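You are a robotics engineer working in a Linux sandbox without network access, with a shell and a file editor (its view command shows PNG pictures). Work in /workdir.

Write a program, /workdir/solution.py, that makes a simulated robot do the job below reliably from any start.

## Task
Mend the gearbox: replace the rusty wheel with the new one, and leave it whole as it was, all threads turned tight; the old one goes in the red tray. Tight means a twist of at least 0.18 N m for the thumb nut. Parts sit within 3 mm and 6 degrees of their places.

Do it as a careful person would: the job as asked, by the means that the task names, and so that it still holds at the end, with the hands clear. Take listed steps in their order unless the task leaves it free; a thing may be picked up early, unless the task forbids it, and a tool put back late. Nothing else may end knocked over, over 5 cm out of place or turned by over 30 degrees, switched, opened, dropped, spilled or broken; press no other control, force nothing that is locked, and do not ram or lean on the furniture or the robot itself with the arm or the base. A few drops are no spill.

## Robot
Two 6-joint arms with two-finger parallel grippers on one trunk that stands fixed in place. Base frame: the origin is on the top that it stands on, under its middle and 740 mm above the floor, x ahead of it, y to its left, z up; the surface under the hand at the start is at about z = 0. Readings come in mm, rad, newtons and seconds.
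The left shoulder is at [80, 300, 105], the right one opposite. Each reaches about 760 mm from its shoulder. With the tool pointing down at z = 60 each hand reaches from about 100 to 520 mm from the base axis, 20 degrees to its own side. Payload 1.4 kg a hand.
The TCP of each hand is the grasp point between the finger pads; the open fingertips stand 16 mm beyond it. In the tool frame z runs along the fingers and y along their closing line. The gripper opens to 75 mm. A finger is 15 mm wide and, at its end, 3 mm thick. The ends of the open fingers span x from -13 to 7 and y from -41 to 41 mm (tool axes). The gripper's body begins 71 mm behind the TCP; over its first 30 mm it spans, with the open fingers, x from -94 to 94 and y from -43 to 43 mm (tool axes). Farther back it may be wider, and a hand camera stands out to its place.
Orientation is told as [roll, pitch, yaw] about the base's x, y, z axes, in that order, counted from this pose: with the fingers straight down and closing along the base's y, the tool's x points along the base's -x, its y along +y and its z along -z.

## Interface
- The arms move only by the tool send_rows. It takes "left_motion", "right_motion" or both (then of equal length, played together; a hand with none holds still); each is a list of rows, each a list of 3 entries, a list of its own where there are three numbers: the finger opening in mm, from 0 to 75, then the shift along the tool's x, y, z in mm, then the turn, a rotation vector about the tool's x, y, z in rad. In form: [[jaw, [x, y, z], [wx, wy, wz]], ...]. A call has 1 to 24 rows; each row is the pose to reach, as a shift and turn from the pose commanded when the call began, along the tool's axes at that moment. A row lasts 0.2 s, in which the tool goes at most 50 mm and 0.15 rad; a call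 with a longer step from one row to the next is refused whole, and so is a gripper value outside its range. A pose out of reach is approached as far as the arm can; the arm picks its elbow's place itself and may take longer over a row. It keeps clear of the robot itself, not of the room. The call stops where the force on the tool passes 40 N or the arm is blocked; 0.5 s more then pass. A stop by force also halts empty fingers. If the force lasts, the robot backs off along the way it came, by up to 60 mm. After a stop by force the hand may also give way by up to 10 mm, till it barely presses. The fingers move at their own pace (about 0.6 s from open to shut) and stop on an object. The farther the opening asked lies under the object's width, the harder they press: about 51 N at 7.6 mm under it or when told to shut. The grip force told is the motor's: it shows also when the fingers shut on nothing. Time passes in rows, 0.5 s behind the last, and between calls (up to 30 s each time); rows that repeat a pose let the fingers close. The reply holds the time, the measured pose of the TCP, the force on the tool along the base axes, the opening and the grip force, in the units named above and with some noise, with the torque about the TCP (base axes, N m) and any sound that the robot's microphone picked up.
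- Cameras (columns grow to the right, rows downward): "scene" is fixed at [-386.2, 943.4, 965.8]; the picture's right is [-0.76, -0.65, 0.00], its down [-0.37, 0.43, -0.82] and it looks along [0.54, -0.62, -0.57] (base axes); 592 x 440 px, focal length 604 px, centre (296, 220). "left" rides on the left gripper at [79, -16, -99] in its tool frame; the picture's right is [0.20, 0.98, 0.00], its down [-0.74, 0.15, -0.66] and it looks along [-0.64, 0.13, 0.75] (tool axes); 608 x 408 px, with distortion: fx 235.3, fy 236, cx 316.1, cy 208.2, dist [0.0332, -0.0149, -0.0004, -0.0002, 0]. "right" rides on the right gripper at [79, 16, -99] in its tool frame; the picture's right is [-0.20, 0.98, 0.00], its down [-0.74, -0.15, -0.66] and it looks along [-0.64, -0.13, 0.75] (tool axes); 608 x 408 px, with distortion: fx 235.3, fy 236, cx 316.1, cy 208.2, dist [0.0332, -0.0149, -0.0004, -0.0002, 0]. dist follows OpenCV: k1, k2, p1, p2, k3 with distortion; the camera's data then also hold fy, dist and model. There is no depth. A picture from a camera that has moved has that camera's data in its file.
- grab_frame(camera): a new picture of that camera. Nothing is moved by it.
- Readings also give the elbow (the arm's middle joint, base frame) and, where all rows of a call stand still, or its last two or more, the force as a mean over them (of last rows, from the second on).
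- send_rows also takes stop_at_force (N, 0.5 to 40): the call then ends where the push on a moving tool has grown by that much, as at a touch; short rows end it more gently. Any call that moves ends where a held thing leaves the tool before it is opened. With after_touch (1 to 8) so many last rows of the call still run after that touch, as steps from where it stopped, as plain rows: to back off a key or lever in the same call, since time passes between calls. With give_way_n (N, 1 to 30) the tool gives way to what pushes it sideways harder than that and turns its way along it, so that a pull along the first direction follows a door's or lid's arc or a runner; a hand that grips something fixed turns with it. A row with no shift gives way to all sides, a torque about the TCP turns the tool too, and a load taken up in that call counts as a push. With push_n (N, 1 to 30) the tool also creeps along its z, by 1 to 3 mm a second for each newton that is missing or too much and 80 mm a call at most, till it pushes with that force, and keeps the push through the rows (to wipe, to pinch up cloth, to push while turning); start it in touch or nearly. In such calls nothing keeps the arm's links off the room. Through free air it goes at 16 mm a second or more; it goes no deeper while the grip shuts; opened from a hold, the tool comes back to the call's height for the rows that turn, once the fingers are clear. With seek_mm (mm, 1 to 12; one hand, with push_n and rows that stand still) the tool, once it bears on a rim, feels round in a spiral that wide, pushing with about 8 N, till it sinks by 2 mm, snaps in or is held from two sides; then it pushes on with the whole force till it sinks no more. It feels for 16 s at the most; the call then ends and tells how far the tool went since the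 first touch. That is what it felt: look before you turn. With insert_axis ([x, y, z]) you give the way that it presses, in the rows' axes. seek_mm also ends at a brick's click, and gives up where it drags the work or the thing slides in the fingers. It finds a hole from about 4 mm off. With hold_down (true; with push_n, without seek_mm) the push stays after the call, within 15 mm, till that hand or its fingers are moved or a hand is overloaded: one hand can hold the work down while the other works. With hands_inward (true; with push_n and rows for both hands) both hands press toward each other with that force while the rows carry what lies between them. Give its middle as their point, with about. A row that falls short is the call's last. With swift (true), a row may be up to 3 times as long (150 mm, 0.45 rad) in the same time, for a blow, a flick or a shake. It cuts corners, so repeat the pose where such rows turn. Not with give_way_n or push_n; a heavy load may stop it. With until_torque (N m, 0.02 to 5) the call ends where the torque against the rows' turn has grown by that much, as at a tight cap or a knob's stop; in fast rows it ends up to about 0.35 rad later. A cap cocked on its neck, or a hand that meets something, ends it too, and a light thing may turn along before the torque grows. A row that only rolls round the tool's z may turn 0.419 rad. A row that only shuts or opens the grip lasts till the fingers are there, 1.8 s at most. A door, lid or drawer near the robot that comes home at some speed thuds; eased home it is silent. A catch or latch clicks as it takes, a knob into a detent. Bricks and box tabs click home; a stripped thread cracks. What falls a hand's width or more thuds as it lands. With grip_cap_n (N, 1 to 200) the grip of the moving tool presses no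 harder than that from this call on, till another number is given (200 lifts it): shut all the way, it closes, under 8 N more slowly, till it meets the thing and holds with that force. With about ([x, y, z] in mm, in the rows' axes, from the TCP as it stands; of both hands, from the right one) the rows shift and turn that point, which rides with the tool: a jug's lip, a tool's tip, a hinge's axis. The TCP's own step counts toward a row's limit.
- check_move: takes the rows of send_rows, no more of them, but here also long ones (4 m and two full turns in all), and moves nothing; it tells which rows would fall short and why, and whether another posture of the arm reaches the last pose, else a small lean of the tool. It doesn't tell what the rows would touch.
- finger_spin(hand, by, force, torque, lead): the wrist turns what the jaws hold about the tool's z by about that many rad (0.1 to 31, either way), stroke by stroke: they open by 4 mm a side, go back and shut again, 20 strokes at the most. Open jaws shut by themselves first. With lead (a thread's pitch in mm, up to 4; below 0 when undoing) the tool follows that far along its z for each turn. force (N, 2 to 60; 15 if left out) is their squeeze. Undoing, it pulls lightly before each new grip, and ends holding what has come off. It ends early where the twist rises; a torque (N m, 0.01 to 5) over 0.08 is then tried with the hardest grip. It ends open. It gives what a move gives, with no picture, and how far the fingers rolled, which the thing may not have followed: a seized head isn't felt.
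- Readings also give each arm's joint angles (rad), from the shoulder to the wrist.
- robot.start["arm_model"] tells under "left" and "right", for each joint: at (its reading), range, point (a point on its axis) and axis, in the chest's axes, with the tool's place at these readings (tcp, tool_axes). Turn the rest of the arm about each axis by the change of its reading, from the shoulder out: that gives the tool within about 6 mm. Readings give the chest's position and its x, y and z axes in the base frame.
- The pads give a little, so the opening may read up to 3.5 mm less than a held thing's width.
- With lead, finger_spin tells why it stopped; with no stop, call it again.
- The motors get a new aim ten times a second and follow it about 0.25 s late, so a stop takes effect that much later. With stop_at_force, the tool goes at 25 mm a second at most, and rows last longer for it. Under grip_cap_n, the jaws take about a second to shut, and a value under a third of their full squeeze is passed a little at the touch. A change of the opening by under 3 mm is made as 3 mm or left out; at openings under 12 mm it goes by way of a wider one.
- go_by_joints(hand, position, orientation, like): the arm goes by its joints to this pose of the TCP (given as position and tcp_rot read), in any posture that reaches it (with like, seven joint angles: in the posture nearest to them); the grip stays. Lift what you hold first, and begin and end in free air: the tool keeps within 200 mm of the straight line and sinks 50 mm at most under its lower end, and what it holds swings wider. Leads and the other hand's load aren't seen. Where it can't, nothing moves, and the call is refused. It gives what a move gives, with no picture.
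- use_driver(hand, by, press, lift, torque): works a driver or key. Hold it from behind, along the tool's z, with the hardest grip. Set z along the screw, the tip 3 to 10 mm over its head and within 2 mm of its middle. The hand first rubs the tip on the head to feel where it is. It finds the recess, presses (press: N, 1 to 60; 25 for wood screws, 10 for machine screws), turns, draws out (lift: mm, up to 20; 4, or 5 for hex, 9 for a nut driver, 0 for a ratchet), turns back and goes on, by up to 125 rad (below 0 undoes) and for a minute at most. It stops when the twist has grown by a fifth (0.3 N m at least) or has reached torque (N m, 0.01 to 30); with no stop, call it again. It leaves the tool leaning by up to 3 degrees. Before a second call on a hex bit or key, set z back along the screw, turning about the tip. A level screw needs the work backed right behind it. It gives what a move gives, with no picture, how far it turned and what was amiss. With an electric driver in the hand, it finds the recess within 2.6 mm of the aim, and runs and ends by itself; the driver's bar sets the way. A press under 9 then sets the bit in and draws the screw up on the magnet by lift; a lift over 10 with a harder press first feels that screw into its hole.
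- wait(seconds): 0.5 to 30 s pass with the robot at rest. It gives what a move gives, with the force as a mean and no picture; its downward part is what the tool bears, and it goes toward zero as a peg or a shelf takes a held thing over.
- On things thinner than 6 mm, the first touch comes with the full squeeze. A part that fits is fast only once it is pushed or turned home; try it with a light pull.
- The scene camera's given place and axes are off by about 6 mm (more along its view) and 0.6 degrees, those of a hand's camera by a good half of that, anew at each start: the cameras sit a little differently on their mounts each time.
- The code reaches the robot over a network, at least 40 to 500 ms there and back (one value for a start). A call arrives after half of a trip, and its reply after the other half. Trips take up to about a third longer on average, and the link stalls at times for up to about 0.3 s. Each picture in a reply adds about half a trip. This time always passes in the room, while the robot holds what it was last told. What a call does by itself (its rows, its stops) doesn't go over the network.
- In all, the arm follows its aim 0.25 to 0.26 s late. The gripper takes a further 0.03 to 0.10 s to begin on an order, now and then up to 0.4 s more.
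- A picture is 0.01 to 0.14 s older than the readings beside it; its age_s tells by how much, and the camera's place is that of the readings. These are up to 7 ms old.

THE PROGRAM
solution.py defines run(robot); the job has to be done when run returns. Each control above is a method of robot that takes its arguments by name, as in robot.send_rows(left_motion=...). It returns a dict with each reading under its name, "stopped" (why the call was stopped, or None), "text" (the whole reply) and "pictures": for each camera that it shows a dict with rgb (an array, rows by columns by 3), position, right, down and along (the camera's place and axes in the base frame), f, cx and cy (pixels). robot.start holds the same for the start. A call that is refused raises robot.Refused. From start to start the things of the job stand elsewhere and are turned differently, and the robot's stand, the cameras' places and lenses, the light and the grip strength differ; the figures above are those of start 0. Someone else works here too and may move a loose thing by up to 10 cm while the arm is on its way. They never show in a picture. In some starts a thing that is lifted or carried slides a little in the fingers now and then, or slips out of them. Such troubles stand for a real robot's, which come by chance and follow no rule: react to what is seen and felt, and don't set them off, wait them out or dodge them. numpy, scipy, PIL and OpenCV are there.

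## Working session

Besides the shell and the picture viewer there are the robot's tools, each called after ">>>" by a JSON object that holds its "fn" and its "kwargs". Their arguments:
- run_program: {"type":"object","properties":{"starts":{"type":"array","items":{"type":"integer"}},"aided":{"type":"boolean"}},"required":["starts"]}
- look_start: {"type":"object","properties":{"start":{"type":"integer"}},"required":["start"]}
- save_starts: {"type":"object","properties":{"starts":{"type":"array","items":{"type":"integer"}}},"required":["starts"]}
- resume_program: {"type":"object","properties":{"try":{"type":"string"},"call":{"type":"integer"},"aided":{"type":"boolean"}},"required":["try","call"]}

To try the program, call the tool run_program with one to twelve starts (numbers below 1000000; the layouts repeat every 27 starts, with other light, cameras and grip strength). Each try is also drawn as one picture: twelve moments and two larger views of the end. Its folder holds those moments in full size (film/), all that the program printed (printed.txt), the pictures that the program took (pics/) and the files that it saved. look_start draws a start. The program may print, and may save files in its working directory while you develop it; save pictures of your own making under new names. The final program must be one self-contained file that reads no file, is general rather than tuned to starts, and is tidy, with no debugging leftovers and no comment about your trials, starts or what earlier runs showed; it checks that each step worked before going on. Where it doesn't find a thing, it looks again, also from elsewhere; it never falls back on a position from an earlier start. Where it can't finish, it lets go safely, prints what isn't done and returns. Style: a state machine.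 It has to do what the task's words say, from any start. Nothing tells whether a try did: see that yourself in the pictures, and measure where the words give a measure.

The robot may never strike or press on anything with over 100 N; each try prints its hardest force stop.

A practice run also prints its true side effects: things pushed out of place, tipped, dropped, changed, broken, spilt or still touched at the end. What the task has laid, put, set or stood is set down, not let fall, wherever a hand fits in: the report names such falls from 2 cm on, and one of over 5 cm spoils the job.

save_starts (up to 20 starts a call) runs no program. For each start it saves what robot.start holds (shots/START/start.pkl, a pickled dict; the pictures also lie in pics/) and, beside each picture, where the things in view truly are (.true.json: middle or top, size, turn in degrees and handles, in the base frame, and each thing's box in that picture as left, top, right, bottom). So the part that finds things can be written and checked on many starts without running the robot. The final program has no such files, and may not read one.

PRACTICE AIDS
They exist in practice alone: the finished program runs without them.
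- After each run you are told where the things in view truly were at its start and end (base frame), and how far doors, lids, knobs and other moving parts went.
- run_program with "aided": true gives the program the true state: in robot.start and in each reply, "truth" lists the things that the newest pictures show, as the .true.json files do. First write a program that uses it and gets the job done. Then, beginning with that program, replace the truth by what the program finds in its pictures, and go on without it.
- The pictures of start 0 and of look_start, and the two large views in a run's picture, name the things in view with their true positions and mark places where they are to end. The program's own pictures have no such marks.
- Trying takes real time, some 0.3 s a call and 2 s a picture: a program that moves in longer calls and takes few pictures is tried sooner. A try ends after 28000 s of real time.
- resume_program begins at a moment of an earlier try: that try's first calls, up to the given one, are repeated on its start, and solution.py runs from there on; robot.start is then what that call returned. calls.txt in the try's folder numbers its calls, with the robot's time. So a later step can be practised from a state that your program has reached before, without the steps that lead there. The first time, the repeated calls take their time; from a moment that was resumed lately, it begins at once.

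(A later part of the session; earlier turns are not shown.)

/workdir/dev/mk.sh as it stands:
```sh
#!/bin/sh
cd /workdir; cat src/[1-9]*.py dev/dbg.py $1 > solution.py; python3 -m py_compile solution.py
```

```bash
cd /workdir && cat src/50_arm.py && cat dev/dbg.py | head -120
```

```text
# ---------------------------------------------------------------- arms

class Trouble(Exception):
    """A step did not work."""


FAULTS = (Trouble, ArithmeticError, LookupError, ValueError, cv2.error)   # a fit to a bad picture may fail, too


# The hand camera in the left tool's frame, and the outline that the left hand's fingers show it
# (side, then corners with the fingers shut). The right hand is their mirror image.
CAMERA = frame(proper(np.array([[0.2030, -0.7385, -0.6430], [0.9792, 0.1532, 0.1332], [0.0, -0.6567, 0.7541]])),
               (79.0, -16.35, -99.1))
FINGER_OUTLINE = (
    (-1, [(5.87, -24.71, -53.04), (6.09, -16.62, -34.23), (6.01, -7.04, -11.36), (5.74, -4.63, 2.72),
          (5.81, -2.18, 16.06), (3.74, -0.09, 18.61), (-5.07, 0.41, 16.49), (-18.12, 0.43, 1.17),
          (-54.31, -2.08, -39.07)]),
    (1, [(-42.81, 2.23, -25.54), (-18.03, 0.63, 1.99), (-5.31, 0.6, 15.91), (5.09, 0.58, 15.82),
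         (6.01, 2.99, 15.7), (5.66, 5.62, 2.95), (6.0, 7.8, -11.27), (5.74, 23.5, -48.02), (4.42, 24.84, -59.47)]))
# Sections of a finger: z, the x of its far side, its thickness.
FINGER_SECTIONS = ((-70, -75, 25), (-52, -62, 25), (-31, -46, 16), (-11, -31, 8), (3, -18, 5.5), (16, -6, 3.2))
FINGER_NEAR, OPEN = 6.2, 75.0
PAD = 8.0           # the middle of the pads lies this far beyond the TCP
GRIPPER_ROW = 292   # the gripper's body fills a hand's picture from here down


@lru_cache(None)
def finger_shape(opening):
    s, half = Shape(), opening / 2
    for side in (-1, 1):
        s.loft([(rect(far - 1, FINGER_NEAR + 0.7, *sorted([side * half, side * (half + thick + 1)])), z + 0.7)
                for z, far, thick in FINGER_SECTIONS], [0] * len(FINGER_SECTIONS), 0)
    return s


def hand_points(opening):
    return np.vstack([finger_shape(round(opening)).skin, np.c_[circle(100), np.full(24, -71)]])


class Chain:
    """An arm's kinematics."""

    def __init__(self, model, chest):
        self.used = [i for i, axis in enumerate(model["axis"]) if np.any(axis)]
        self.axes = unit(np.array(model["axis"], float)[self.used])
        self.points = np.array(model["point"], float)[self.used] + chest
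        self.at, self.range = np.array(model["at"])[self.used], np.array(model["range"])[self.used]
        self.tool = frame(proper(np.array(model["tool_axes"]).T), np.array(model["tcp"]) + chest)
        self.foot = self.points[0, :2]

    def solve(self, q):
        """The tool's pose and its Jacobian."""
        R, p, axes, points = np.eye(3), np.zeros(3), [], []
        for axis, point, angle in zip(self.axes, self.points, q - self.at):
            axes.append(R @ axis)
            points.append(R @ point + p)
            R = R @ rodrigues(axis * angle)
            p = points[-1] - R @ point
        T = frame(R, p) @ self.tool
        return T, np.vstack([np.cross(axes, T[:3, 3] - np.array(points)).T, np.array(axes).T])

    def pose(self, q):
        return self.solve(q)[0]

    def bearing(self, point):
        return np.arctan2(*(point[:2] - self.foot)[::-1])

    def joints(self, goal):
        """Joint angles for a pose, within their ranges or not; None if there are none."""
        q = np.array([self.bearing(goal[:3, 3]) * self.axes[0, 2], 0.3, 1.7, 1.1, 1.57, 0.0])
        T, J = self.solve(q)
        q[5] = gap(T, goal)[3:] @ J[3:, 5]
        scale = np.array([1, 1, 1, 200, 200, 200.0])
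        for _ in range(30):
            T, J = self.solve(q)
            error, J = gap(T, goal) * scale, J * scale[:, None]
            if norm(error) < 0.01:
                return q
            step = np.linalg.solve(J.T @ J + 10 * np.eye(6), J.T @ error)
            q = q + step * min(1, 0.4 / abs(step).max())
        return None

    def room(self, q):
        """How far the joints are from the nearest end of their ranges, or from a stretched elbow."""
        return min((q - self.range[:, 0]).min(), (self.range[:, 1] - q).min(), q[2] - 0.3)


class Hand:
    """One arm. Poses in and out are true ones; the motors' angles differ from them by offsets."""

    def __init__(self, link, side):
        self.link, self.side = link, side
        start = link.robot.start
        self.chain = Chain(link.models[side], np.array(start["chest position"]))
        self.mirror = np.diag([1.0, 1.0 if side == "left" else -1.0, 1.0])
        self.camera = frame(self.mirror) @ CAMERA @ np.diag([self.mirror[1, 1], 1, 1, 1])
        self.offsets, self.calibrated, self.load = np.zeros(6), False, None
        self.aim, self.adrift, self.stopped, self.shunned = self.read_pose(), True, False, []
        self.jaw = min(self.opening, OPEN)

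    def reading(self, name):
        return self.link.last[f"{self.side}_{name}"]

    @property
    def opening(self):
        return self.reading("opening")

    def read_pose(self):
        return frame(Rotation.from_euler("xyz", self.reading("tcp_rot")).as_matrix() @ DOWN, self.reading("position"))

    def read_joints(self):
        q = np.array(self.reading("joint angles"))[self.chain.used]
        T, J = self.chain.solve(q)
        return q + 0.7 * np.linalg.solve(J, gap(T, self.read_pose()))

    def pose(self):
        return self.chain.pose(self.read_joints() + self.offsets)

    def motors(self, pose):
        q = self.chain.joints(pose)
        return None if q is None else q - self.offsets

    def room(self, pose):
        q = self.motors(pose)
        return -1.0 if q is None else self.chain.room(q)

    def radius(self, pose):
        return norm(pose[:2, 3] - self.chain.foot)

    def roll(self, pose):
        return wrap(heading_of(pose) - self.chain.bearing(pose[:3, 3]))

    def reaches(self, pose, spare=0.0):
        """Is the pose within the joints' ranges, off the robot itself, and none that the arm has failed to get to?"""
        q = self.motors(pose)
        shunned = any(norm(gap(pose, T) * [1, 1, 0.3, 99, 99, 99]) < 25 for T in self.shunned)
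        if q is None or self.chain.room(q) < max(0.05 + spare, 0.02) or shunned:
            return False
        T = self.chain.pose(q)
        lean = T[:2, 2] @ unit(T[:2, 3] - self.chain.foot)
        nearest = 174 + 105 * lean - 25 * abs(np.sin(self.roll(T))) - 0.5 * np.clip(T[2, 3] - 60, 0, 40)
        gaps = (self.radius(T) - nearest, 620 - self.radius(T), norm(T[:2, 3]) - 125,
                T[1, 3] * self.mirror[1, 1] + 150, norm(T[:2, 3] - self.chain.foot * [1, -1]) - 230)
        return min(gaps) > 100 * spare

    def strain(self, pose):
        """How awkward a pose is for this arm."""
        radius = self.radius(pose)
        return 0.2 * self.roll(pose) ** 2 + 3 * tilt_of(pose) + max(0, radius - 330, 220 - radius) / 100

    def leaned(self, pose):
        """The pose, with the fingers leant outward as far as it takes to reach it."""
        outward = unit(pose[:2, 3] - self.chain.foot)
        for angle in np.arange(0, 0.8, 0.05):
            tried = turned(pose, angle * np.array([outward[1], -outward[0], 0]), pose[:3, 3])
            if self.room(tried) > 0.02:
                return tried
        raise Trouble(f"the {self.side} hand can't reach")

    def way(self, start, goal):
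        """Poses from one to another, round the trunk and the arm's foot and within the turn of its wrist."""
        ends = np.array([[*T[:3, 3], self.roll(T), *rotvec(rot_z(-heading_of(T)) @ T[:3, :3] @ DOWN)]
                         for T in (start, goal)])
        span, poses = ends[1] - ends[0], []
        for row in np.linspace(*ends, 2 + int(max(norm(span[:2]) / 25, abs(span[3]) / 0.2))):
            for centre, wide in ((np.zeros(2), 190), (self.chain.foot, 210)):
                out = row[:2] - centre
                row[:2] = centre + unit(out) * max(norm(out), min(wide, *norm(ends[:, :2] - centre)))
            poses.append(frame(rot_z(self.chain.bearing(row) + row[3]) @ rodrigues(row[4:]) @ DOWN, row[:3]))
        return poses

    def play(self, aims, jaw=None, **options):
        """Sends the motors through these poses. Returns False if the arm stopped short."""
        jaws = np.broadcast_to(self.jaw if jaw is None else jaw, len(aims)).astype(float)
        for i in range(0, len(aims), 24):
            steps = [inverse(self.aim) @ aim for aim in aims[i:i + 24]]
            rows = [[float(j), s[:3, 3].tolist(), rotvec(s[:3, :3]).tolist()] for j, s in zip(jaws[i:], steps)]
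            self.jaw = rows[-1][0]
            reply = self.link.call("send_rows", **{f"{self.side}_motion": rows}, **options)
            last = aims[i:i + 24][-1]
            self.aim = frame(proper(last[:3, :3]), last[:3, 3])
            self.stopped = bool(reply["stopped"]) or "out of reach" in reply["text"]
            if self.stopped:
                self.aim, self.adrift = self.read_pose(), True
            self.check_load()
            if self.stopped:
                return False
        return True

    def anchor(self):
        """Rows count from the motors' aim, which a stop leaves only roughly known. This sets it outright."""
        if self.adrift:
            angles = Rotation.from_matrix(self.aim[:3, :3] @ DOWN).as_euler("xyz")
            with suppress(Trouble):
                self.link.call("go_by_joints", hand=self.side, position=self.aim[:3, 3].tolist(),
                               orientation=angles.tolist(), like=self.reading("joint angles"))
                self.adrift = False

    def check_load(self):
        part = self.load
        if part and self.opening < part.width - 5:
            part.lose(self.pose() @ part.held)
            part.fallen = True
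            raise Trouble(f"the {part.name} has slipped out")

    def glide(self, *aims, pace=30.0, rest=1, **options):
        """In straight lines through these poses of the motors."""
        rows = []
        for start, aim in zip([self.aim, *aims], aims):
            way = gap(start, aim)
            n = int(np.ceil(max(norm(way[:3]) / pace, norm(way[3:]) / 0.14, 1e-3)))
            rows += [nudged(start, way * i / n) for i in range(1, n + 1)]
        return self.play(rows + rows[-1:] * rest, **options)

    def aim_for(self, pose):
        q = self.motors(pose)
        if q is None:
            raise Trouble(f"the {self.side} hand can't reach")
        return self.chain.pose(np.clip(q, self.chain.range[:, 0] + 0.012, self.chain.range[:, 1] - 0.012))

    def move(self, pose, **options):
        return self.glide(self.aim_for(pose), **options)

    def shift(self, step, **options):
        """Moves by a shift from where the motors aim, and so keeps what friction and load take off."""
        now = self.pose()
        return self.glide(nudged(self.aim, gap(self.aim_for(now), self.aim_for(shifted(now, step)))), **options)

    def settle(self, pose, within=0.6, depth=1.0, angle=0.016, tries=8):
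        """Works against the joints' friction till the hand is at the pose."""
        goal, boost, before = self.aim_for(pose), 1.0, None
        for _ in range(tries):
            error = gap(self.chain.pose(self.read_joints()), goal)
            if norm(error[:2]) < within and abs(error[2]) < depth and norm(error[3:]) < angle:
                return True
            stuck = before is not None and norm(error[:3] - before) < 0.35 * norm(before)
            boost, before = min(boost * 1.5, 2.0) if stuck else 0.85, error[:3]
            step = np.r_[error[:3] * min(boost, max(1.0, 1.6 / norm(error[:3]))), 0.7 * error[3:]]
            if norm(gap(goal, nudged(self.aim, step))[:3]) > 15 or not self.glide(nudged(self.aim, step), rest=0):
                break
        return False

    def lead(self):
        """How far the motors aim above the hand, which tells how hard it pulls or pushes."""
        return self.aim[2, 3] - self.read_pose()[2, 3]

    def wiggle(self, radius, twist):
        """Circles out and in again, with a twist to and fro."""
        t = np.linspace(0, 1, 25)[1:]
        size, phase = np.minimum(1, np.minimum(2.5 * t, 4 * (1 - t))), 2 * np.pi * 3.7 * t
        steps = np.c_[radius * np.cos(phase), radius * np.sin(phase), np.zeros((24, 3)), twist * np.sin(0.62 * phase)]
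        return self.play([nudged(self.aim, step) for step in steps * size[:, None]])

    def roll_span(self, point):
        """The least and the greatest heading of the upright tool at a point."""
        ends = []
        for step in (-0.1, 0.1):
            heading = self.chain.bearing(point)
            while self.room(pointing(point, heading + step)) > 0.06 and abs(heading - self.chain.bearing(point)) < 2.8:
                heading += step
            ends.append(heading)
        return ends

    def twirl(self, point, start, end, rise=0.0, **options):
        """Rolls the upright tool about the vertical through a point, from one heading to another."""
        shares = np.linspace(0, 1, 2 + int(abs(end - start) / 0.135))
        poses = [pointing(point + UP * rise * t, start + (end - start) * t) for t in shares]
        return self.glide(*map(self.aim_for, poses), rest=0, **options)

    def grip(self, jaw, **options):
        return self.play([self.aim] * 2, jaw, **options)

    def look(self):
        picture = Picture(self.link.call("grab_frame", camera=self.side)["pictures"][self.side])
        picture.free_rows = GRIPPER_ROW
        self.place_camera(picture)
        return picture

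    def place_camera(self, picture):
        tool = self.pose()
        picture.camera, picture.own = tool @ self.camera, [(finger_shape(round(self.opening)), tool)]

    def find_camera(self):
        """Finds how the camera sits on the hand, from the outline of the open fingers."""
        picture, outline = self.look(), Shape()
        for side, corners in FINGER_OUTLINE:
            V = (np.array(corners) + [0, side * self.opening / 2, 0]) @ self.mirror
            for a, b in zip(V, V[1:]):
                outline.edge(a, b, UP, UP, 1.0, max(1.0, norm(b - a) / 10))
        picture.camera, rows = self.camera, outline.table
        points = apply(inverse(self.camera), rows[:, :3])
        _, outward = picture.outline(points, rows[:, 3:6] @ self.camera[:3, :3] * self.mirror[1, 1])
        grid = lattice(*[np.arange(-15, 15.1, 1.5)] * 3)
        uv, light = picture.pixels(points + (grid @ self.camera[:3, :3])[:, None]), picture.image.max(-1) + 10
        contrast = np.log(picture.sample(uv + 2 * outward, light) / picture.sample(uv - 2 * outward, light))
        moved = frame(p=grid[np.clip(contrast, -0.5, 0.5).mean(1).argmax()])
        moved, share = align(picture, lambda _: rows, moved, [4, 4, 4, 0.006, 0.005, 0.005])
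        if share > 0.5:
            self.camera = inverse(moved) @ self.camera
        return share > 0.5


class Link:
    """The robot and its newest readings."""

    def __init__(self, robot):
        self.robot, self.last, self.models = robot, dict(robot.start), robot.start["arm_model"]

    def call(self, name, **arguments):
        try:
            reply = getattr(self.robot, name)(**arguments)
        except self.robot.Refused as refusal:
            raise Trouble(f"{name} was refused: {refusal}") from refusal
        self.last.update(reply)
        return reply

    def heard(self, sound):
        return sound in self.last["text"].partition("heard:")[2]




# ======== development hooks (not part of the final program)
import pickle, os, re, time, functools, traceback, sys
np.set_printoptions(precision=2,suppress=True,linewidth=220)
def brief(r):
    t=' | '.join(l for l in r['text'].split('\n') if not any(l.startswith(k) for k in('left_','right_','chest','time','left joints allow','right joints allow','taken')))
    return t[:400]
class DBG: fresh=False; n=0; link=None; job=None; depth=0; log=[]; save=True
import builtins
def say(*a): builtins.print(f'[{DBG.n} {DBG.link.last["time"] if DBG.link else 0:.0f}s]'+' '*DBG.depth,*a,file=open('log.txt','a'))
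def print(*a):
    e=sys.exc_info()[1]
    if e is not None and not isinstance(e,Trouble): a=a+(traceback.format_exc(),)
    say('PRINT',*a); builtins.print(f'[{DBG.n}]',*a)
_call=Link.call
def call(self,name,**a):
    r=_call(self,name,**a); DBG.n+=1; DBG.link=self
    b=brief(r)
    if b: say(f'!! {name}: {b}')
    return r
Link.call=call
_play=Hand.play
def play(self,aims,jaw=None,**k):
    a0=self.aim
    try: return _play(self,aims,jaw,**k)
    finally:
        pickle.dump(dict(n=DBG.n,side=self.side,a0=a0,aim=self.aim,known=not self.stopped,rows=len(aims),read=self.read_pose(),q=self.read_joints(),F=self.reading('force'),M=self.reading('moment'),jaw=self.opening,load=self.load and self.load.name,pose=self.pose(),t=self.link.last['time'],where=[f.name for f in traceback.extract_stack()[-6:-1]]),open('plays.pkl','ab'))
Hand.play=play
def snapshot():
    j=DBG.job
    return dict(box=j.box,parts=[dict(name=p.name,mounted=p.mounted,lying=p.lying,lost=p.lost,hand=p.hand and p.hand.side,held=p.held) for p in j.parts],bare=np.packbits(j.table.bare),state=j.state,spread=j.spread)
_look=Hand.look
def look(self):
    p=_look(self); L=self.link.last; p.n=DBG.n
    if DBG.save: pickle.dump(dict(data={k:v for k,v in L['pictures'][self.side].items()},side=self.side,tool=self.pose(),C=self.camera,opening=self.opening,q=self.read_joints(),truth=L.get('truth'),time=L['time'],extra=snapshot(),where=[f.name for f in traceback.extract_stack()[:-1] if f.name not in('w','look')][-5:]),open(f'look_{DBG.n:04d}.pkl','wb'))
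    return p
Hand.look=look
def hs(h):
    T=h.pose(); return f'{h.side[0]} p={T[:3,3].round(1)} hd={heading_of(T):.2f} tilt={tilt_of(T):.2f} lead={(h.aim[:3,3]-h.read_pose()[:3,3]).round(1)} F={h.reading("force")} Mz={h.reading("moment")[2]} jaw={h.opening}'
def nm(x):
    if isinstance(x,Part): return x.name
    if isinstance(x,Hand): return x.side
    if isinstance(x,np.ndarray) and x.shape==(4,4): return f'<{x[0,3]:.1f},{x[1,3]:.1f},{x[2,3]:.1f} y{np.degrees(yaw_of(x if x[2,2]>0 else x[:3,:3]@DOWN)):.1f} t{np.degrees(tilt_of(x)):.1f}{"" if x[2,2]>0 else "v"}>'
    if isinstance(x,(float,np.floating)): return f'{x:.2f}'
    if isinstance(x,tuple): return '('+', '.join(map(nm,x))+')'
    if isinstance(x,(bool,np.bool_,int,Enum)) or x is None: return str(x)
    if isinstance(x,np.ndarray) and x.size<7: return str(x)
    return '.'
def trace(cls,name,before=True,after=None):
    f=getattr(cls,name)
    def w(self,*a,**k):
        if isinstance(self,Cell): DBG.job=self
        if before: say(f'> {name}',*map(nm,a))
        DBG.depth+=before
        try: r=f(self,*a,**k)
        finally: DBG.depth-=before
        if after: say(f'< {name}',*([] if before else map(nm,a)),'=',nm(r),after(self,*a))
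        return r
    setattr(cls,name,w)
no=lambda *a:''
for n in 'survey crank_off nuts_off cover_off old_wheel_out new_wheel_in cover_on nuts_on crank_on inspect withdraw retrieve pick park insert unscrew screw_down'.split(): trace(Job,n)
trace(Job,'travel',False,lambda s,h,*a:hs(h))
trace(Job,'tug',False,lambda s,h,*a:hs(h))

for n in 'choose_grip rescue_grip parking_spot fit_mounted sits brass_turn'.split(): trace(Job,n,False,no)
trace(Job,'find_box',False,no)
trace(Job,'fit_held',False,no)
trace(Job,'watch_load',False,lambda s,p,*a:f'grip at {apply(p.held,p.pinches[0])} axis {p.held[:2,2]} yaw {np.degrees(yaw_of(DOWN@p.held[:3,:3])):.1f}')
trace(Job,'spot',False,lambda s,p,*a:nm(p.lying))
trace(Job,'follow',False,lambda s,p,*a:nm(p.lying))
trace(Job,'is_settled',False,lambda s,p,*a:nm(s.pose_of(p))+f' askew {p.askew(s.pose_of(p)):.2f}')
trace(Rummage,'best',False,no)
for n in 'close_in squeeze tighten regrip'.split(): trace(Job,n,False,lambda s,h,*a:hs(h))
for n in 'draw_up line_up sink snap_home'.split(): trace(Job,n,False,lambda s,p,*a:hs(p.hand)+f' under={s.pose_of(p)[2,3]:.1f}')
trace(Job,'set_down',False,no)
trace(Hand,'wiggle',False,lambda h,*a:hs(h))
trace(Hand,'twirl',False,lambda h,*a:hs(h))
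trace(Hand,'find_camera',False,no)
PLAIN=(np.ndarray,float,int,bool,str,type(None),np.floating,np.bool_)
def plain(o): return {k:v for k,v in o.__dict__.items() if isinstance(v,PLAIN)}
def save_state(j,step):
    pickle.dump(dict(step=step,n=DBG.n,start=DBG.start,job=plain(j),table=plain(j.table),hands=[plain(h) for h in j.hands],parts=[({k:getattr(p,k) for k in KEEP if hasattr(p,k)},p.hand and p.hand.side) for p in j.parts],used=j.used_spots,tight=[n in j.tight for n in j.nuts]),open(f'state_{DBG.n:04d}.pkl','wb'))
KEEP='mounted lying lost held fallen'.split()
def hook(name):
    f=getattr(Job,name)
    def w(self):
        save_state(self,name.upper()); return f(self)
    setattr(Job,name,w)
for st in list(Step)[:-1]: hook(st.name.lower())
RESUME=None
def run(robot):
    if RESUME:
        S=pickle.load(open(RESUME,'rb')); now=dict(robot.start)
        class Shim:
            start={**S['start'],**now}; Refused=robot.Refused
            def __getattr__(self,k): return getattr(robot,k)
        Shim.start['arm_model']=S['start']['arm_model']
        j=Job(Shim()); DBG.n=S['n']; DBG.start=S['start']; j.__dict__.update(S['job']); j.table.__dict__.update(S['table'])
        for h,d in zip(j.hands,S['hands']): h.__dict__.update(d)
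        for p,(d,side) in zip(j.parts,S['parts']):
            p.__dict__.update(d); p.hand=next((h for h in j.hands if h.side==side),None)
            if p.hand: p.hand.load=p
        j.used_spots=S['used']; j.tight={n for n,t in zip(j.nuts,S['tight']) if t}; step=Step[S['step']]
    else:
        DBG.start={k:v for k,v in robot.start.items() if k!='pictures'}; j=Job(robot); step=Step.SURVEY
    DBG.job=j; DBG.link=j.link
    try: j.work(step)
    except Exception: print(traceback.format_exc())
    print('END',j.link.last['time'])
```

```bash
cd /workdir && cat src/60_cell.py
```

```text
# ---------------------------------------------------------------- what the robot knows

ALL_ROUND = np.arange(0, 2 * np.pi - 0.01, np.pi / 12)


class Part:
    """A loose thing. It is mounted on the gearbox, held in a hand or lying about, and may be lost."""

    def __init__(self, name, shape, hues, period, seat=None, entry=0.0, pinches=(), width=0.0,
                 headings=ALL_ROUND, rest=np.eye(4)):
        self.name, self.shape, self.hues = name, shape, hues
        self.period = period                    # the least turn after which it looks the same
        self.seat, self.entry = seat, entry     # its place in the gearbox, and the height where it meets its pin
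        self.pinches = np.array(pinches, float)  # points on the axes of its round pieces; the first is the one to hold
        self.width, self.headings = width, headings
        self.rest = rest                        # how it lies on a table
        self.mounted = seat                     # its pose in the gearbox's frame
        self.lying, self.lost = None, False     # its pose in the base frame; if lost, the last one known
        self.fallen = False                     # it may lie any way up, and on other things
        self.hand = self.held = None

    @property
    def jaw(self):
        return self.width + (9 if self.fallen else 14)

    def place(self, mounted=None, lying=None, hand=None, held=None):
        if self.hand:
            self.hand.load = None
        self.mounted, self.lying, self.lost = mounted, lying, False
        self.hand, self.held = hand, held
        if hand:
            hand.load = self

    def lose(self, near=None):
        self.place(lying=near)
        self.lost = True

    def grip(self, heading, lean, piece=0):
        """A tool's pose in the part's frame."""
        return pointing(self.pinches[piece], heading, lean) @ flat(0, 0, -PAD)

    def stance(self, grip):
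        """How it meets a table in this grip: as nearly at rest as it can with the hand clear of the table."""
        T, hand = self.rest, apply(grip, hand_points(self.jaw))
        while (down := (T @ grip)[:3, 2])[2] > -0.85 and apply(T, hand)[:, 2].min() < 0:
            T = turned(T, 0.03 * unit(np.cross(down, -UP)), T[:3, 3])
            T = raised(T, -apply(T, self.shape.skin)[:, 2].min())
        return T

    def askew(self, pose):
        """The angle by which a pose is tipped from lying at rest."""
        return np.arccos(np.clip(pose[2, :3] @ self.rest[2, :3], -1, 1))

    def alike(self, pose):
        return [pose @ flat(0, 0, 0, yaw) for yaw in np.arange(0, 2 * np.pi - 0.01, self.period)]


class Table:
    """Where the table was bare when it was last seen."""
    STEP, CORNER, CELLS = 5.0, np.array([0.0, -600.0]), (101, 241)

    def __init__(self):
        self.points = lattice(*map(np.arange, self.CELLS), [0]).reshape(*self.CELLS, 3) * self.STEP + [*self.CORNER, 0]
        self.bare, self.ever = np.zeros((2, *self.CELLS), np.uint8)

    def cells(self, points):
        return ((points[..., :2] - self.CORNER) / self.STEP).round().astype(np.int32).clip(0, np.array(self.CELLS) - 1)

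    def learn(self, picture, known):
        """Wood shows that a place is bare. Other colours speak against it only from above, and not in glare."""
        eye, uv, hidden = picture.camera[:3, 3], picture.project(self.points), picture.covered(known)
        slant = np.where(picture.holds(uv), norm(self.points - eye) / eye[2], np.inf)
        warm, _, bright = picture.tint
        smooth = cv2.dilate(cv2.morphologyEx(bright, cv2.MORPH_GRADIENT, np.ones((7, 7))), np.ones((5, 5))) < 0.16
        pale = smooth & (bright > -0.25) & (picture.hue("grey") > 0.3)
        wood = np.maximum(cv2.medianBlur(picture.hue("wood").astype(np.float32), 5), pale & (warm > 0.06))
        unclear = np.maximum(cv2.dilate(hidden, np.ones((13, 13))), pale)
        self.bare[(slant < 2.3) & (picture.sample(uv, wood - hidden) > 0.5)] = 1
        self.bare[(slant < 1.5) & (picture.sample(uv, wood + unclear) < 0.5)] = 0
        self.ever |= cv2.dilate(self.bare, np.ones((3, 3)))

    def was_bare(self, points):
        return self.ever[tuple(self.cells(points).T)] > 0

    def gauge(self, patches):
        """A function that tells how far points are from these patches and from all that is not known to be bare."""
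        free = cv2.medianBlur(self.bare, 3)
        for points in patches:
            cv2.fillConvexPoly(free, cv2.convexHull(self.cells(points)[:, ::-1].astype(np.int32)), 0)
        distance = self.STEP * cv2.distanceTransform(np.pad(free, 1), cv2.DIST_L2, 5)[1:-1, 1:-1]
        return lambda points: distance[tuple(np.moveaxis(self.cells(points), -1, 0))]


def moved_rows(rows, T):
    return np.c_[apply(T, rows[:, :3]), rows[:, 3:6] @ T[:3, :3].T, rows[:, 6:]]


def best_fit(fits):
    return max(fits, key=lambda fit: fit[1])


class Cell:
    """The hands, the gearbox and the loose things, and how pictures bring them up to date."""

    def __init__(self, robot):
        self.link, self.table = Link(robot), Table()
        self.hands = [Hand(self.link, side) for side in ("right", "left")]
        self.housing, self.pole, self.box = housing_shape(), pole_shape(), None
        # Kalman filter: the gearbox's x, y and yaw, then the joint offsets of both arms
        self.state, self.spread = np.zeros(15), np.eye(15) * 0.04 ** 2

        wheel, nut, grey = wheel_shape(), nut_shape(), ("grey",)
        along_arm = np.add.outer([-np.pi / 2, np.pi / 2], [0, -0.25, 0.25]).ravel()
        past_hub = np.radians([90, 240, 255, 270, 285, 300])
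        self.crank = Part("crank", crank_shape(), ("grey", "red"), 2 * np.pi, flat(SHAFT, 0, 49), 63.5,
                          [(0, 0, 12.5), (0, 97.2, 42.6)], 26, along_arm, frame(rodrigues([-0.187, 0, 0]), (0, 0, 2.4)))
        self.nuts = [Part("thumb nut", nut, ("dark",), TOOTH, flat(x, 0, 46.2), 58, [(0, 0, 11.5)], 29) for x in STUDS]
        self.cover = Part("cover", cover_shape(), grey, 2 * np.pi, flat(0, 0, 42), 60, [(*KNOB, 15.5)], 17.5, past_hub)
        self.old, self.new = [Part(name, wheel, hues, TOOTH, flat(AXLE, 0, 28), 43, [(0, 0, 23.5), (0, 0, 27)], 21)
                              for name, hues in (("rusty wheel", ("rust",)), ("new wheel", grey))]
        self.brass = Part("brass wheel", brass_shape(), (), TOOTH, flat(SHAFT, 0, 28, TOOTH / 2))
        self.tray = Part("red tray", tray_shape(), ("red",), np.pi)
        self.parts = [self.crank, *self.nuts, self.cover, self.old, self.new, self.brass, self.tray]
        self.new.lose()
        self.tray.lose()

    def pose_of(self, part):
        if part.hand:
            return part.hand.pose() @ part.held
        return part.lying if part.mounted is None else self.box @ part.mounted

    def carried(self):
        return [(hand.load.shape, self.pose_of(hand.load)) for hand in self.hands if hand.load]

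    def things(self, but=None):
        """Shape and pose of all that is known to stand on the table."""
        if self.box is None:
            return []
        standing = [p for p in self.parts if p is not but and not p.hand and not p.lost]
        return [(self.housing, self.box), (self.pole, np.eye(4))] + [(p.shape, self.pose_of(p)) for p in standing]

    def clearance(self, points, but=None):
        least = 100.0
        for shape, pose in self.things(but):
            local = apply(inverse(pose), points)
            near = local[((local > shape.skin.min(0) - 40) & (local < shape.skin.max(0) + 40)).all(1)]
            if len(near):
                least = min(least, shape.distance(near).min())
        return least

    def look(self, hand):
        picture = hand.look()
        hand.check_load()
        if hand.load:
            self.watch_load(hand.load, picture)
        if hand.calibrated:
            self.table.learn(picture, self.carried() + self.things())
        return picture

    def fit_held(self, part, picture, near, doubt=0.5):
        """How a part sits in the fingers, near a pose or a little slid or tipped, and the share of edges found."""
        tool = part.hand.pose()

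        def fit(slid, tipped):
            held = raised(near, slid)
            slack = [doubt, 0.5, 3 if slid or tipped else doubt, 0.005, 0.1 if tipped else 0.006, 0.04]
            T, share = align(picture, lambda T: moved_rows(picture.visible(part.shape, T @ held), held), tool, slack,
                             WIDE if tipped else FINE)
            return inverse(tool) @ T @ held, share - 0.03 * bool(slid) - 0.06 * tipped

        return best_fit([(near, 0.25), *(fit(slid, tipped) for slid in (0, 3, 6, 9, 12) for tipped in (False, True))])

    def watch_load(self, part, picture):
        """Follows a held part. One that has swung far down between the pads has to be stood up anew."""
        before = part.held
        held, share = self.fit_held(part, picture, before)
        if share < 0.4:
            lever, down = apply(before, part.shape.middle) - PAD * UP, -part.hand.pose()[2, :3]
            hang = wrap(np.arctan2(down[0], down[2]) - np.arctan2(lever[0], lever[2]))
            swings = [turned(before, [0, tip, 0], PAD * UP) for tip in np.linspace(0, hang, 13)[1:]]
            swung = best_fit(self.fit_held(part, picture, swing) for swing in swings)[0]
            held = best_fit([(held, share + 0.07), self.fit_held(part, picture, swung)])[0]
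        part.held = held
        if abs(gap(before, held)[4]) > 0.25:
            part.fallen = True
            raise Trouble(f"the {part.name} has swung round in the fingers")

    # -------- the gearbox

    def box_rows(self, picture, box):
        pieces = [(self.housing, np.eye(4))] + [(p.shape, p.mounted) for p in self.parts if p.mounted is not None]
        placed, carried = [(shape, box @ at) for shape, at in pieces], self.carried()
        return np.vstack([moved_rows(picture.visible(*placed[i], carried + placed[:i] + placed[i + 1:]), at)
                          for i, (_, at) in enumerate(pieces)])

    def find_box(self, picture):
        def fit(guess, stages):
            return align(picture, lambda box: self.box_rows(picture, box), guess, [15, 15, 15, 0.1, 0.1, 0.1], stages)

        best = (None, 0) if self.box is None else fit(self.box, WIDE[1:])
        if best[1] < 0.42:
            for guess in plate_guesses(picture, self.carried()):
                pose, share = fit(guess, WIDE)
                best = best_fit([best, (pose, share), *([fit(pose, WIDE)] if share > 0.2 else [])])
                if best[1] > 0.42:
                    break
        return best

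    def sight_box(self, hand, picture=None):
        """Sets the hand's pose by the gearbox in a new picture, and returns that. None if it doesn't show."""
        picture = picture or self.look(hand)
        seen, share = self.find_box(picture)
        if share < 0.38 or not self.reckon(hand, inverse(seen) @ hand.pose()):
            return None
        hand.place_camera(picture)
        return picture

    def reckon(self, hand, relative):
        """Brings in a sighting of the tool's pose in the gearbox's frame. False if it can't be true."""
        q, own = hand.read_joints(), 3 + 6 * self.hands.index(hand) + np.arange(6)

        def update(state, spread):
            now = state
            for _ in range(3):
                tool, J = hand.chain.solve(q + now[own])
                box = flat(now[0], now[1], 0, now[2])
                H = np.zeros((6, 15))
                H[:, own], H[0, 0], H[1, 1], H[:, 2] = J, -1, -1, -np.r_[np.cross(UP, tool[:3, 3] - box[:3, 3]), UP]
                miss = gap(tool, box @ relative) + H @ (now - state)
                S = H @ spread @ H.T + np.diag([1.0] * 3 + [0.006 ** 2] * 3) + J @ J.T * 0.004 ** 2
                gain = np.linalg.solve(S, H @ spread).T
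                now = state + gain @ miss
            return now, spread - gain @ H @ spread, miss @ np.linalg.solve(S, miss)

        state, spread, surprise = update(self.state, self.spread + np.diag([0.05, 0.05, 1e-6] + [1e-7] * 12))
        if self.box is None or surprise > 25:
            box = hand.chain.pose(q + self.state[own]) @ inverse(relative)
            spread = self.spread.copy()
            spread[:3], spread[:, :3] = 0, 0
            state, spread, surprise = update(np.r_[box[:2, 3], yaw_of(box), self.state[3:]],
                                             spread + np.diag([1e4, 1e4, 1] + [0] * 12))
            if surprise > 60:
                return False
        self.state, self.spread, self.box = state, spread, flat(state[0], state[1], 0, state[2])
        hand.offsets, hand.calibrated = state[own], True
        for _ in range(2):
            tool, J = hand.chain.solve(q + hand.offsets)
            hand.offsets = hand.offsets + np.linalg.solve(J, gap(tool, self.box @ relative))
        return True

    def fit_mounted(self, part, picture, guesses, slack):
        """The pose in the gearbox's frame that fits best, from any of the guesses, and the share of edges found."""
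        others = self.things(part) + self.carried()
        pose, share = best_fit(align(picture, lambda T: picture.visible(part.shape, T, others), self.box @ guess, slack)
                               for guess in guesses)
        return inverse(self.box) @ pose, share

    # -------- loose things

    def spot(self, part, picture):
        """Looks for a lying part in a picture, first where it was. How well it shows, or 0."""
        others = self.things(part) + self.carried()
        finder = Finder(picture, part.shape, part.hues, [thing for thing in others if thing[0] is not self.tray.shape])
        phases = [flat(0, 0, 0, k * TOOTH / 3) for k in ((0, 1, -1) if part in (self.old, self.new) else (0,))]

        def fit(guess):
            pose, share = best_fit(align(picture, lambda T: picture.visible(part.shape, T, others), guess @ phase,
                                         [8, 8, 4, 0.015, 0.015, 0.15], WIDE) for phase in phases)
            colour = finder.score(pose)
            return pose, (share + colour / 4) * (colour > (0.35 if share < 0.55 else 0.05) and -12 < pose[2, 3] < 25)

        pose, merit = (None, 0) if part.lost else fit(part.lying)
        if merit < 0.72:
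            yaws = np.arange(0, part.period, 0.26) if part.period > 1 else [0]
            stances = [flat(0, 0, 0, yaw) @ part.rest for yaw in yaws]
            fits = [fit(guess) for guess in finder.guesses(self.table.points, stances)]
            pose, merit = best_fit([(pose, merit + 0.07), *fits])
        if merit < 0.5:
            return 0.0
        part.place(lying=pose)
        return merit

    def look_about(self, hand):
        """A picture, whose place is set by the gearbox if that shows."""
        picture = self.look(hand)
        return self.sight_box(hand, picture) or picture

    def follow(self, part, hand):
        """Looks whether a lying part is where it was, and brings its pose up to date."""
        if not part.fallen:
            return self.spot(part, self.look(hand))
        picture, others = self.look_about(hand), self.things(part)
        part.lying, share = best_fit(align(picture, lambda T: picture.visible(part.shape, T, others), part.lying,
                                           [1.5] * 3 + [0.03] * 3, stages) for stages in (FINE, WIDE))
        return share > 0.2
```

```bash
cd /workdir && sh dev/mk.sh && echo built
```

```text
built
```

>>> {"fn": "run_program", "kwargs": {"starts": [128,133]}}

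```text
start 128: the program ran to its end; ended at 1168 s after 665 calls; force stops 0; side effects: none; picture: runs/037_start128/film.png
truly, at the start (base frame, mm): gearbox housing middle [262.0, -58.0, 29.0], turned -64.0 degrees; new wheel middle [395.0, 263.0, 25.0], turned -124.0 degrees; gear cover middle [221.0, -78.0, 53.0], turned -64.0 degrees; thumb nut middle [196.0, -8.0, 55.0], turned -64.0 degrees; thumb nut middle [261.0, -141.0, 55.0], turned -64.0 degrees; crank middle [283.0, -73.0, 76.0], turned -49.0 degrees; rusty wheel middle [219.0, -56.0, 45.0], turned -64.0 degrees; scrap top [434.0, -319.0, 4.0], turned -65.0 degrees; red tray middle [434.0, -319.0, 16.0], turned -65.0 degrees; green parts tray middle [363.0, 244.0, 6.0], turned -113.0 degrees; opener leaflet middle [587.0, 317.0, 133.0], turned -92.0 degrees; yellow t-shirt middle [568.0, -33.0, 38.0], its own corners (two of the hem, then the upper outer ends) [[653.0, -44.0, 2.0], [563.0, -60.0, 2.0], [550.0, 67.0, 1.0], [625.0, -108.0, 2.0]], the middle of its top edge [479.0, 27.0, 1.0], 17% lying open
truly, at the end (base frame, mm): gearbox housing middle [263.0, -58.0, 29.0], turned -64.0 degrees; brass gear middle [238.0, -94.0, 46.0], turned -49.0 degrees; new wheel middle [220.0, -56.0, 45.0], turned -126.0 degrees; gear cover middle [222.0, -78.0, 53.0], turned -64.0 degrees; thumb nut middle [196.0, -8.0, 55.0], turned -17.0 degrees; thumb nut middle [261.0, -141.0, 55.0], turned 65.0 degrees; crank middle [282.0, -71.0, 76.0], turned -47.0 degrees; rusty wheel middle [433.0, -308.0, 21.0], turned -118.0 degrees; scrap top [434.0, -319.0, 4.0], turned -65.0 degrees; red tray middle [434.0, -319.0, 16.0], turned -65.0 degrees; green parts tray middle [363.0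, 244.0, 6.0], turned -113.0 degrees; opener leaflet middle [587.0, 317.0, 133.0], turned -92.0 degrees
[665] The gearbox is mended.
[665] END 1167.5

start 133: the program ran to its end; ended at 1426 s after 758 calls; force stops 0; side effects: none; picture: runs/037_start133/film.png
truly, at the start (base frame, mm): gearbox housing middle [240.0, -8.0, 29.0], turned -55.0 degrees; new wheel middle [438.0, 228.0, 17.0], turned 68.0 degrees; gear cover middle [203.0, -34.0, 53.0], turned -55.0 degrees; thumb nut middle [167.0, 31.0, 55.0], turned -55.0 degrees; thumb nut middle [252.0, -90.0, 55.0], turned -55.0 degrees; crank middle [263.0, -19.0, 76.0], turned -40.0 degrees; rusty wheel middle [198.0, -12.0, 45.0], turned -55.0 degrees; scrap top [361.0, -288.0, 4.0], turned -83.0 degrees; red tray middle [361.0, -288.0, 16.0], turned -83.0 degrees; green parts tray middle [340.0, 310.0, 6.0], turned -78.0 degrees; opener leaflet middle [591.0, 415.0, 133.0], turned -92.0 degrees; yellow t-shirt middle [568.0, 17.0, 38.0], its own corners (two of the hem, then the upper outer ends) [[653.0, 6.0, 2.0], [563.0, -10.0, 2.0], [550.0, 117.0, 1.0], [625.0, -58.0, 2.0]], the middle of its top edge [479.0, 77.0, 1.0], 17% lying open
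truly, at the end (base frame, mm): gearbox housing middle [241.0, -8.0, 29.0], turned -55.0 degrees; brass gear middle [222.0, -47.0, 46.0], turned -40.0 degrees; new wheel middle [198.0, -12.0, 45.0], turned 65.0 degrees; gear cover middle [203.0, -34.0, 53.0], turned -56.0 degrees; thumb nut middle [168.0, 31.0, 55.0], turned 1.0 degrees; thumb nut middle [252.0, -90.0, 55.0], turned -63.0 degrees; crank middle [263.0, -19.0, 76.0], turned -40.0 degrees; rusty wheel middle [350.0, -290.0, 21.0], turned -88.0 degrees; scrap top [360.0, -288.0, 4.0], turned -83.0 degrees; green parts tray middle [340.0, 310.0, 6.0], turned -78.0 degrees; red tray middle [360.0, -288.0, 16.0], turned -83.0 degrees; opener leaflet middle [592.0, 415.0, 133.0], turned -92.0 degrees
[244] Trouble with 'take off the cover': the cover has slipped out.
[278] Trouble with 'take off the cover': the cover finds nothing to stand on.
[758] The gearbox is mended.
[758] END 1425.5
```

```bash
cd /workdir && cat src/[1-9]*.py > solution.py && md5sum solution.py && awk -F'[][ ]' '$2>=225 && $2<=330' runs/037_start133/log.txt | cut -c1-220
```

```text
10166fdf961e901ba64412967382acde  solution.py
[228 501s]   < spot thumb nut . = 0.84 <254.1,-209.4,0.5 y103.0 t0.5>
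[228 501s]   < set_down thumb nut <255.0,-210.0,0.0 y105.0 t0.0> = True 
[228 501s] > cover_off
[228 501s]  < parking_spot cover right <-21.3,-25.9,23.5 y90.0 t0.0v> right = (2.48, <375.0,-435.0,0.0 y-165.0 t0.0>) 
[228 501s]  < parking_spot cover left <-21.3,-25.9,23.5 y90.0 t0.0v> left = (0.83, <330.0,150.0,0.0 y165.0 t0.0>) 
[228 501s]  > pick cover .
[228 501s]   < choose_grip cover . (0.00, 0.19, -0.19, 0.38, -0.38, 0.55, -0.55) = (right, <-21.3,-25.9,23.5 y90.0 t0.0v>) 
[229 506s]   < travel right <181.5,-26.5,110.5 y35.2 t0.0v> 31.50 = None r p=[181.1 -28.9 109.9] hd=0.61 tilt=0.01 lead=[0.4 2.4 0.6] F=[-0.4, -2.3, -0.8] Mz=0.01 jaw=31.9
[230 506s]   < find_box . = (<214.2,-27.9,1.2 y-54.6 t0.4>, 0.61) 
[233 508s]   < find_box . = (<214.4,-28.1,-0.0 y-54.7 t0.0>, 0.61) 
[239 513s]   < find_box . = (<215.2,-29.0,-0.1 y-54.9 t0.1>, 0.59) 
[239 513s]   < close_in right cover <-21.3,-25.9,23.5 y90.0 t0.0v> = True r p=[180.7 -26.7  64.7] hd=0.62 tilt=0.00 lead=[ 1.4  1.8 -0.7] F=[-2.6, -2.8, -0.2] Mz=0.03 jaw=31.9
[240 514s]   < squeeze right cover = None r p=[181.4 -26.1  65.2] hd=0.62 tilt=0.00 lead=[ 0.7  1.2 -1.3] F=[-1.6, -1.5, -0.6] Mz=0.0 jaw=16.7
[241 514s]   < fit_held cover . <-25.3,-21.4,23.1 y90.3 t0.2v> = (<-25.5,-21.9,22.4 y90.3 t0.5v>, 0.58) 
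[243 518s]   < draw_up cover 66 = True r p=[182.  -26.2  90.8] hd=0.62 tilt=0.01 lead=[0.2 1.2 3.7] F=[0.5, -0.4, -2.1] Mz=0.04 jaw=16.7 under=68.1
[243 518s]  > park cover
[243 518s]   < parking_spot cover right <-21.7,-25.5,22.6 y90.3 t0.5v> right = (2.50, <375.0,-435.0,0.0 y-165.0 t0.0>) 
[244 521s]   !! send_rows: stopped in row 11 (right hand): the held thing left the tool; the commanded pose is now the measured one
[244 521s] PRINT Trouble with 'take off the cover': the cover has slipped out.
[245 522s] > retrieve cover
[248 530s]  < travel right <262.5,-272.4,150.0 y61.1 t8.6v> 75.00 = None r p=[ 263.6 -272.6  150.6] hd=1.06 tilt=0.15 lead=[-1.   0.2 -0.7] F=[1.0, 1.9, 0.9] Mz=-0.03 jaw=75.1
[249 530s]  < find_box . = (<214.8,-34.4,-4.6 y-55.3 t1.0>, 0.61) 
[250 534s]  < travel right <245.7,-240.4,150.0 y15.3 t8.6v> 75.00 = None r p=[ 245.6 -240.2  149.5] hd=0.27 tilt=0.15 lead=[ 0.1 -0.2  0.4] F=[1.5, -1.1, 1.5] Mz=0.03 jaw=75.1
[251 534s]  < find_box . = (<213.4,-30.8,0.9 y-54.6 t0.3>, 0.60) 
[252 537s]  < travel right <256.9,-206.1,150.0 y-30.5 t8.6v> 75.00 = None r p=[ 257.3 -205.4  150. ] hd=-0.53 tilt=0.15 lead=[-0.4 -0.7 -0.1] F=[-1.3, -0.8, -1.6] Mz=0.04 jaw=75.1
[253 537s]  < find_box . = (<215.8,-28.6,-3.6 y-55.7 t1.2>, 0.44) 
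[253 537s]  < best = (<251.2,-197.2,23.1 y-126.2 t7.3>, 0.64) 
[253 537s]  < is_settled cover = False <251.2,-197.2,23.1 y-126.2 t7.3> askew 0.13
[253 537s]  > pick cover
[253 537s]   < rescue_grip cover = (right, <-21.3,-25.9,23.5 y-150.0 t0.0v>) 
[254 550s]   < travel right <239.4,-157.1,86.9 y83.8 t7.3v> 26.50 = None r p=[ 240.4 -156.8   87.4] hd=1.45 tilt=0.12 lead=[-1.  -0.3 -0.6] F=[0.7, 0.1, -0.7] Mz=-0.02 jaw=26.8
[255 550s]   < find_box . = (<211.0,-21.4,4.7 y-55.0 t3.2>, 0.48) 
[255 550s]   < follow cover right = True <248.5,-192.3,22.6 y-124.2 t7.0>
[257 553s]   < find_box . = (<205.3,-13.6,-3.5 y-55.2 t2.8>, 0.49) 
[257 553s]   < follow cover right = True <249.0,-188.1,12.1 y-125.9 t4.7>
[262 556s]   < find_box . = (<208.1,-13.4,8.4 y-55.2 t14.1>, 0.60) 
[262 556s]   < follow cover right = True <250.5,-189.1,10.6 y-126.5 t3.8>
[265 558s]   < find_box . = (<207.0,-15.4,2.5 y-55.3 t3.2>, 0.56) 
[265 558s]   < follow cover right = True <247.9,-193.7,14.3 y-126.1 t5.4>
[265 558s]   < close_in right cover <-21.3,-25.9,23.5 y-150.0 t0.0v> = True r p=[ 239.  -160.    33.9] hd=1.46 tilt=0.11 lead=[-0.3 -0.4  0.6] F=[0.7, 1.1, 0.0] Mz=-0.01 jaw=26.8
[266 560s]   < squeeze right cover = None r p=[ 239.1 -159.9   34.9] hd=1.46 tilt=0.10 lead=[-0.3 -0.4 -0.3] F=[1.3, 0.9, -0.5] Mz=-0.04 jaw=16.7
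[267 560s]   < fit_held cover . <30.4,-11.8,23.9 y-150.1 t0.5v> = (<30.7,-12.3,23.6 y-150.0 t0.4v>, 0.78) 
[269 564s]   < draw_up cover 39.61 = True r p=[ 238.  -160.    63.2] hd=1.46 tilt=0.10 lead=[ 0.7 -0.3  2.9] F=[0.6, 0.1, -2.9] Mz=0.02 jaw=16.7 under=42.9
[269 564s]  > park cover
[269 564s]   < parking_spot cover right <-20.6,-26.0,23.4 y-150.0 t0.4v> right = (5.79, <405.0,-15.0,0.0 y-105.0 t0.0>) 
[270 567s]   < travel right <385.2,11.7,75.4 y105.0 t0.4v> = None r p=[385.   12.3  73.9] hd=1.83 tilt=0.01 lead=[ 0.2 -0.6  1.4] F=[-2.2, -1.8, -1.9] Mz=-0.04 jaw=16.7
[271 567s]   < fit_held cover . <30.7,-12.3,23.6 y-150.0 t0.4v> = (<30.8,-12.3,23.7 y-150.0 t0.5v>, 0.70) 
[271 567s]   < watch_load cover . = None grip at [-0.52 -0.54  7.99] axis [0.01 0.  ] yaw 150.0
[278 576s] PRINT Trouble with 'take off the cover': the cover finds nothing to stand on.
[278 576s] > retrieve cover
[278 576s]  > park cover
[278 576s]   < parking_spot cover right <-20.6,-26.1,23.5 y-150.0 t0.5v> right = (7.80, <405.0,-15.0,0.0 y-105.0 t0.0>) 
[279 578s]   < travel right <385.1,11.7,75.5 y105.0 t0.5v> = None r p=[384.5  11.5  73.1] hd=1.83 tilt=0.01 lead=[0.6 0.1 2.5] F=[-3.1, -2.6, -2.0] Mz=0.01 jaw=16.7
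[280 578s]   < fit_held cover . <30.8,-12.3,23.7 y-150.0 t0.5v> = (<31.0,-12.2,23.4 y-149.6 t0.1v>, 0.70) 
[280 578s]   < watch_load cover . = None grip at [-0.45 -0.6   7.89] axis [0. 0.] yaw 149.6
[290 590s]   < set_down cover <405.0,-15.0,0.0 y-105.0 t0.0> = True 
[292 595s]  < travel right <383.3,-89.4,150.0 y86.6 t20.1v> 75.00 = None r p=[382.3 -87.9 149.2] hd=1.51 tilt=0.34 lead=[ 0.9 -1.4  0.8] F=[1.9, 2.3, 1.2] Mz=0.0 jaw=75.1
[293 595s]  < find_box . = (<208.7,-38.8,9.0 y-54.8 t4.0>, 0.34) 
[294 602s]  < travel right <357.8,-31.8,150.0 y40.8 t8.6v> 75.00 = None r p=[357.4 -31.4 151.5] hd=0.71 tilt=0.16 lead=[ 0.4 -0.2 -1.5] F=[-1.0, -0.8, 0.1] Mz=0.03 jaw=75.1
[295 602s]  < find_box . = (<213.7,-43.8,-16.0 y-52.9 t11.1>, 0.36) 
[296 610s]  < travel right <317.2,8.6,150.0 y-5.0 t20.1v> 75.00 = None r p=[318.1  10.2 149. ] hd=-0.09 tilt=0.35 lead=[-0.9 -1.6  1. ] F=[1.0, 1.7, 1.0] Mz=0.06 jaw=75.1
[297 610s]  < find_box . = (<205.5,-38.1,0.4 y125.9 t3.0>, 0.55) 
[297 610s]  < best = (<397.8,-12.7,-7.9 y-106.3 t2.3>, 0.55) 
[297 610s]  < is_settled cover = False <397.8,-12.7,-7.9 y-106.3 t2.3> askew 0.04
[297 610s]  > pick cover
[297 610s]   < rescue_grip cover = (left, <-21.2,-26.0,27.0 y120.0 t0.0v>) 
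[299 639s]   < travel left <381.6,15.3,64.7 y13.7 t2.3v> 26.50 = None l p=[383.6  17.9  68.7] hd=0.24 tilt=0.03 lead=[-1.7 -2.7 -4. ] F=[-2.3, 2.0, 0.8] Mz=0.01 jaw=26.8
[300 639s]   < find_box . = (<339.7,110.1,10.5 y16.7 t1.8>, 0.09) 
[300 639s]   < follow cover left = False <401.4,-15.7,-9.4 y-105.7 t3.0>
[300 639s]   < close_in left cover <-21.2,-26.0,27.0 y120.0 t0.0v> = False l p=[383.6  17.9  68.7] hd=0.24 tilt=0.03 lead=[-1.7 -2.7 -4. ] F=[-2.3, 2.0, 0.8] Mz=0.01 jaw=26.8
[304 655s]   < travel right <380.1,-91.3,150.0 y86.7 t20.1v> 75.00 = None r p=[379.8 -92.1 149.9] hd=1.51 tilt=0.35 lead=[0.4 1.  0.1] F=[-2.0, -1.5, -1.2] Mz=-0.05 jaw=75.1
[305 655s]   < find_box . = (<215.0,-30.6,-2.2 y125.6 t0.2>, 0.45) 
[306 659s]   < travel right <354.5,-33.8,150.0 y40.9 t8.6v> 75.00 = None r p=[354.6 -34.9 151.7] hd=0.71 tilt=0.16 lead=[-0.   1.1 -1.6] F=[-2.7, -2.6, -2.1] Mz=0.02 jaw=75.1
[307 659s]   < find_box . = (<216.3,-31.7,-4.8 y125.3 t1.7>, 0.54) 
[308 663s]   < travel right <313.9,6.5,150.0 y-4.9 t20.1v> 75.00 = None r p=[313.3   6.6 151. ] hd=-0.08 tilt=0.35 lead=[ 0.7 -0.1 -0.9] F=[0.3, -0.4, -0.5] Mz=0.05 jaw=75.1
[309 663s]   < find_box . = (<218.7,-27.2,7.6 y125.5 t1.5>, 0.49) 
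[309 663s]   < best = (<409.8,-7.9,1.3 y-105.1 t0.1>, 0.57) 
[309 663s]   < rescue_grip cover = (left, <-21.3,-25.9,23.5 y15.0 t0.0v>) 
[312 680s]   < travel left <390.5,19.4,69.8 y-90.1 t0.1v> 26.50 = None l p=[391.9  19.6  70.6] hd=-1.57 tilt=0.00 lead=[-1.5 -0.3 -0.8] F=[-3.7, 2.0, -1.3] Mz=0.02 jaw=26.8
[313 680s]   < find_box . = (<214.1,-34.1,-3.3 y124.5 t0.9>, 0.39) 
[313 680s]   < follow cover left = True <413.2,-11.7,0.5 y-105.3 t0.8>
[317 688s]   < find_box . = (<222.3,-31.5,0.8 y124.3 t0.2>, 0.40) 
[317 688s]   < follow cover left = True <412.7,-12.2,-0.3 y-105.2 t1.1>
[323 696s]   < find_box . = (<217.9,-36.8,-1.3 y125.4 t2.8>, 0.37) 
[323 696s]   < follow cover left = True <412.1,-13.0,-0.1 y-105.3 t1.2>
[323 696s]   < close_in left cover <-21.3,-25.9,23.5 y15.0 t0.0v> = True l p=[392.8  15.3  21.9] hd=-1.58 tilt=0.02 lead=[-0.7  0.   0.9] F=[0.3, -0.2, -0.9] Mz=-0.06 jaw=26.8
[324 702s]   < squeeze left cover = None l p=[392.7  15.9  21.8] hd=-1.58 tilt=0.01 lead=[-0.7 -0.7  1. ] F=[-0.3, 0.1, 0.6] Mz=-0.01 jaw=16.7
[325 702s]   < fit_held cover . <-28.6,19.5,22.4 y15.0 t0.3v> = (<-28.1,19.9,22.3 y15.3 t0.4v>, 0.68) 
[327 705s]   < draw_up cover 24.97 = True l p=[393.   16.1  50. ] hd=-1.58 tilt=0.01 lead=[-0.8 -0.7  5.5] F=[-1.4, 2.7, -1.0] Mz=-0.02 jaw=16.7 under=28.0
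[327 705s]  > park cover
[327 705s]   < parking_spot cover left <-21.8,-26.5,22.5 y15.3 t0.4v> left = (0.53, <315.0,165.0,0.0 y-15.0 t0.0>) 
[328 710s]   < travel left <287.1,145.0,74.5 y0.3 t0.4v> = None l p=[288.7 146.   71.1] hd=0.00 tilt=0.01 lead=[-1.4 -1.   3.3] F=[1.6, 0.0, -1.5] Mz=0.04 jaw=16.7
[329 710s]   < fit_held cover . <-28.1,19.9,22.3 y15.3 t0.4v> = (<-28.4,20.0,22.4 y15.3 t0.6v>, 0.67) 
[329 710s]   < watch_load cover . = None grip at [-0.88  0.62  7.23] axis [ 0.01 -0.  ] yaw -15.3
```

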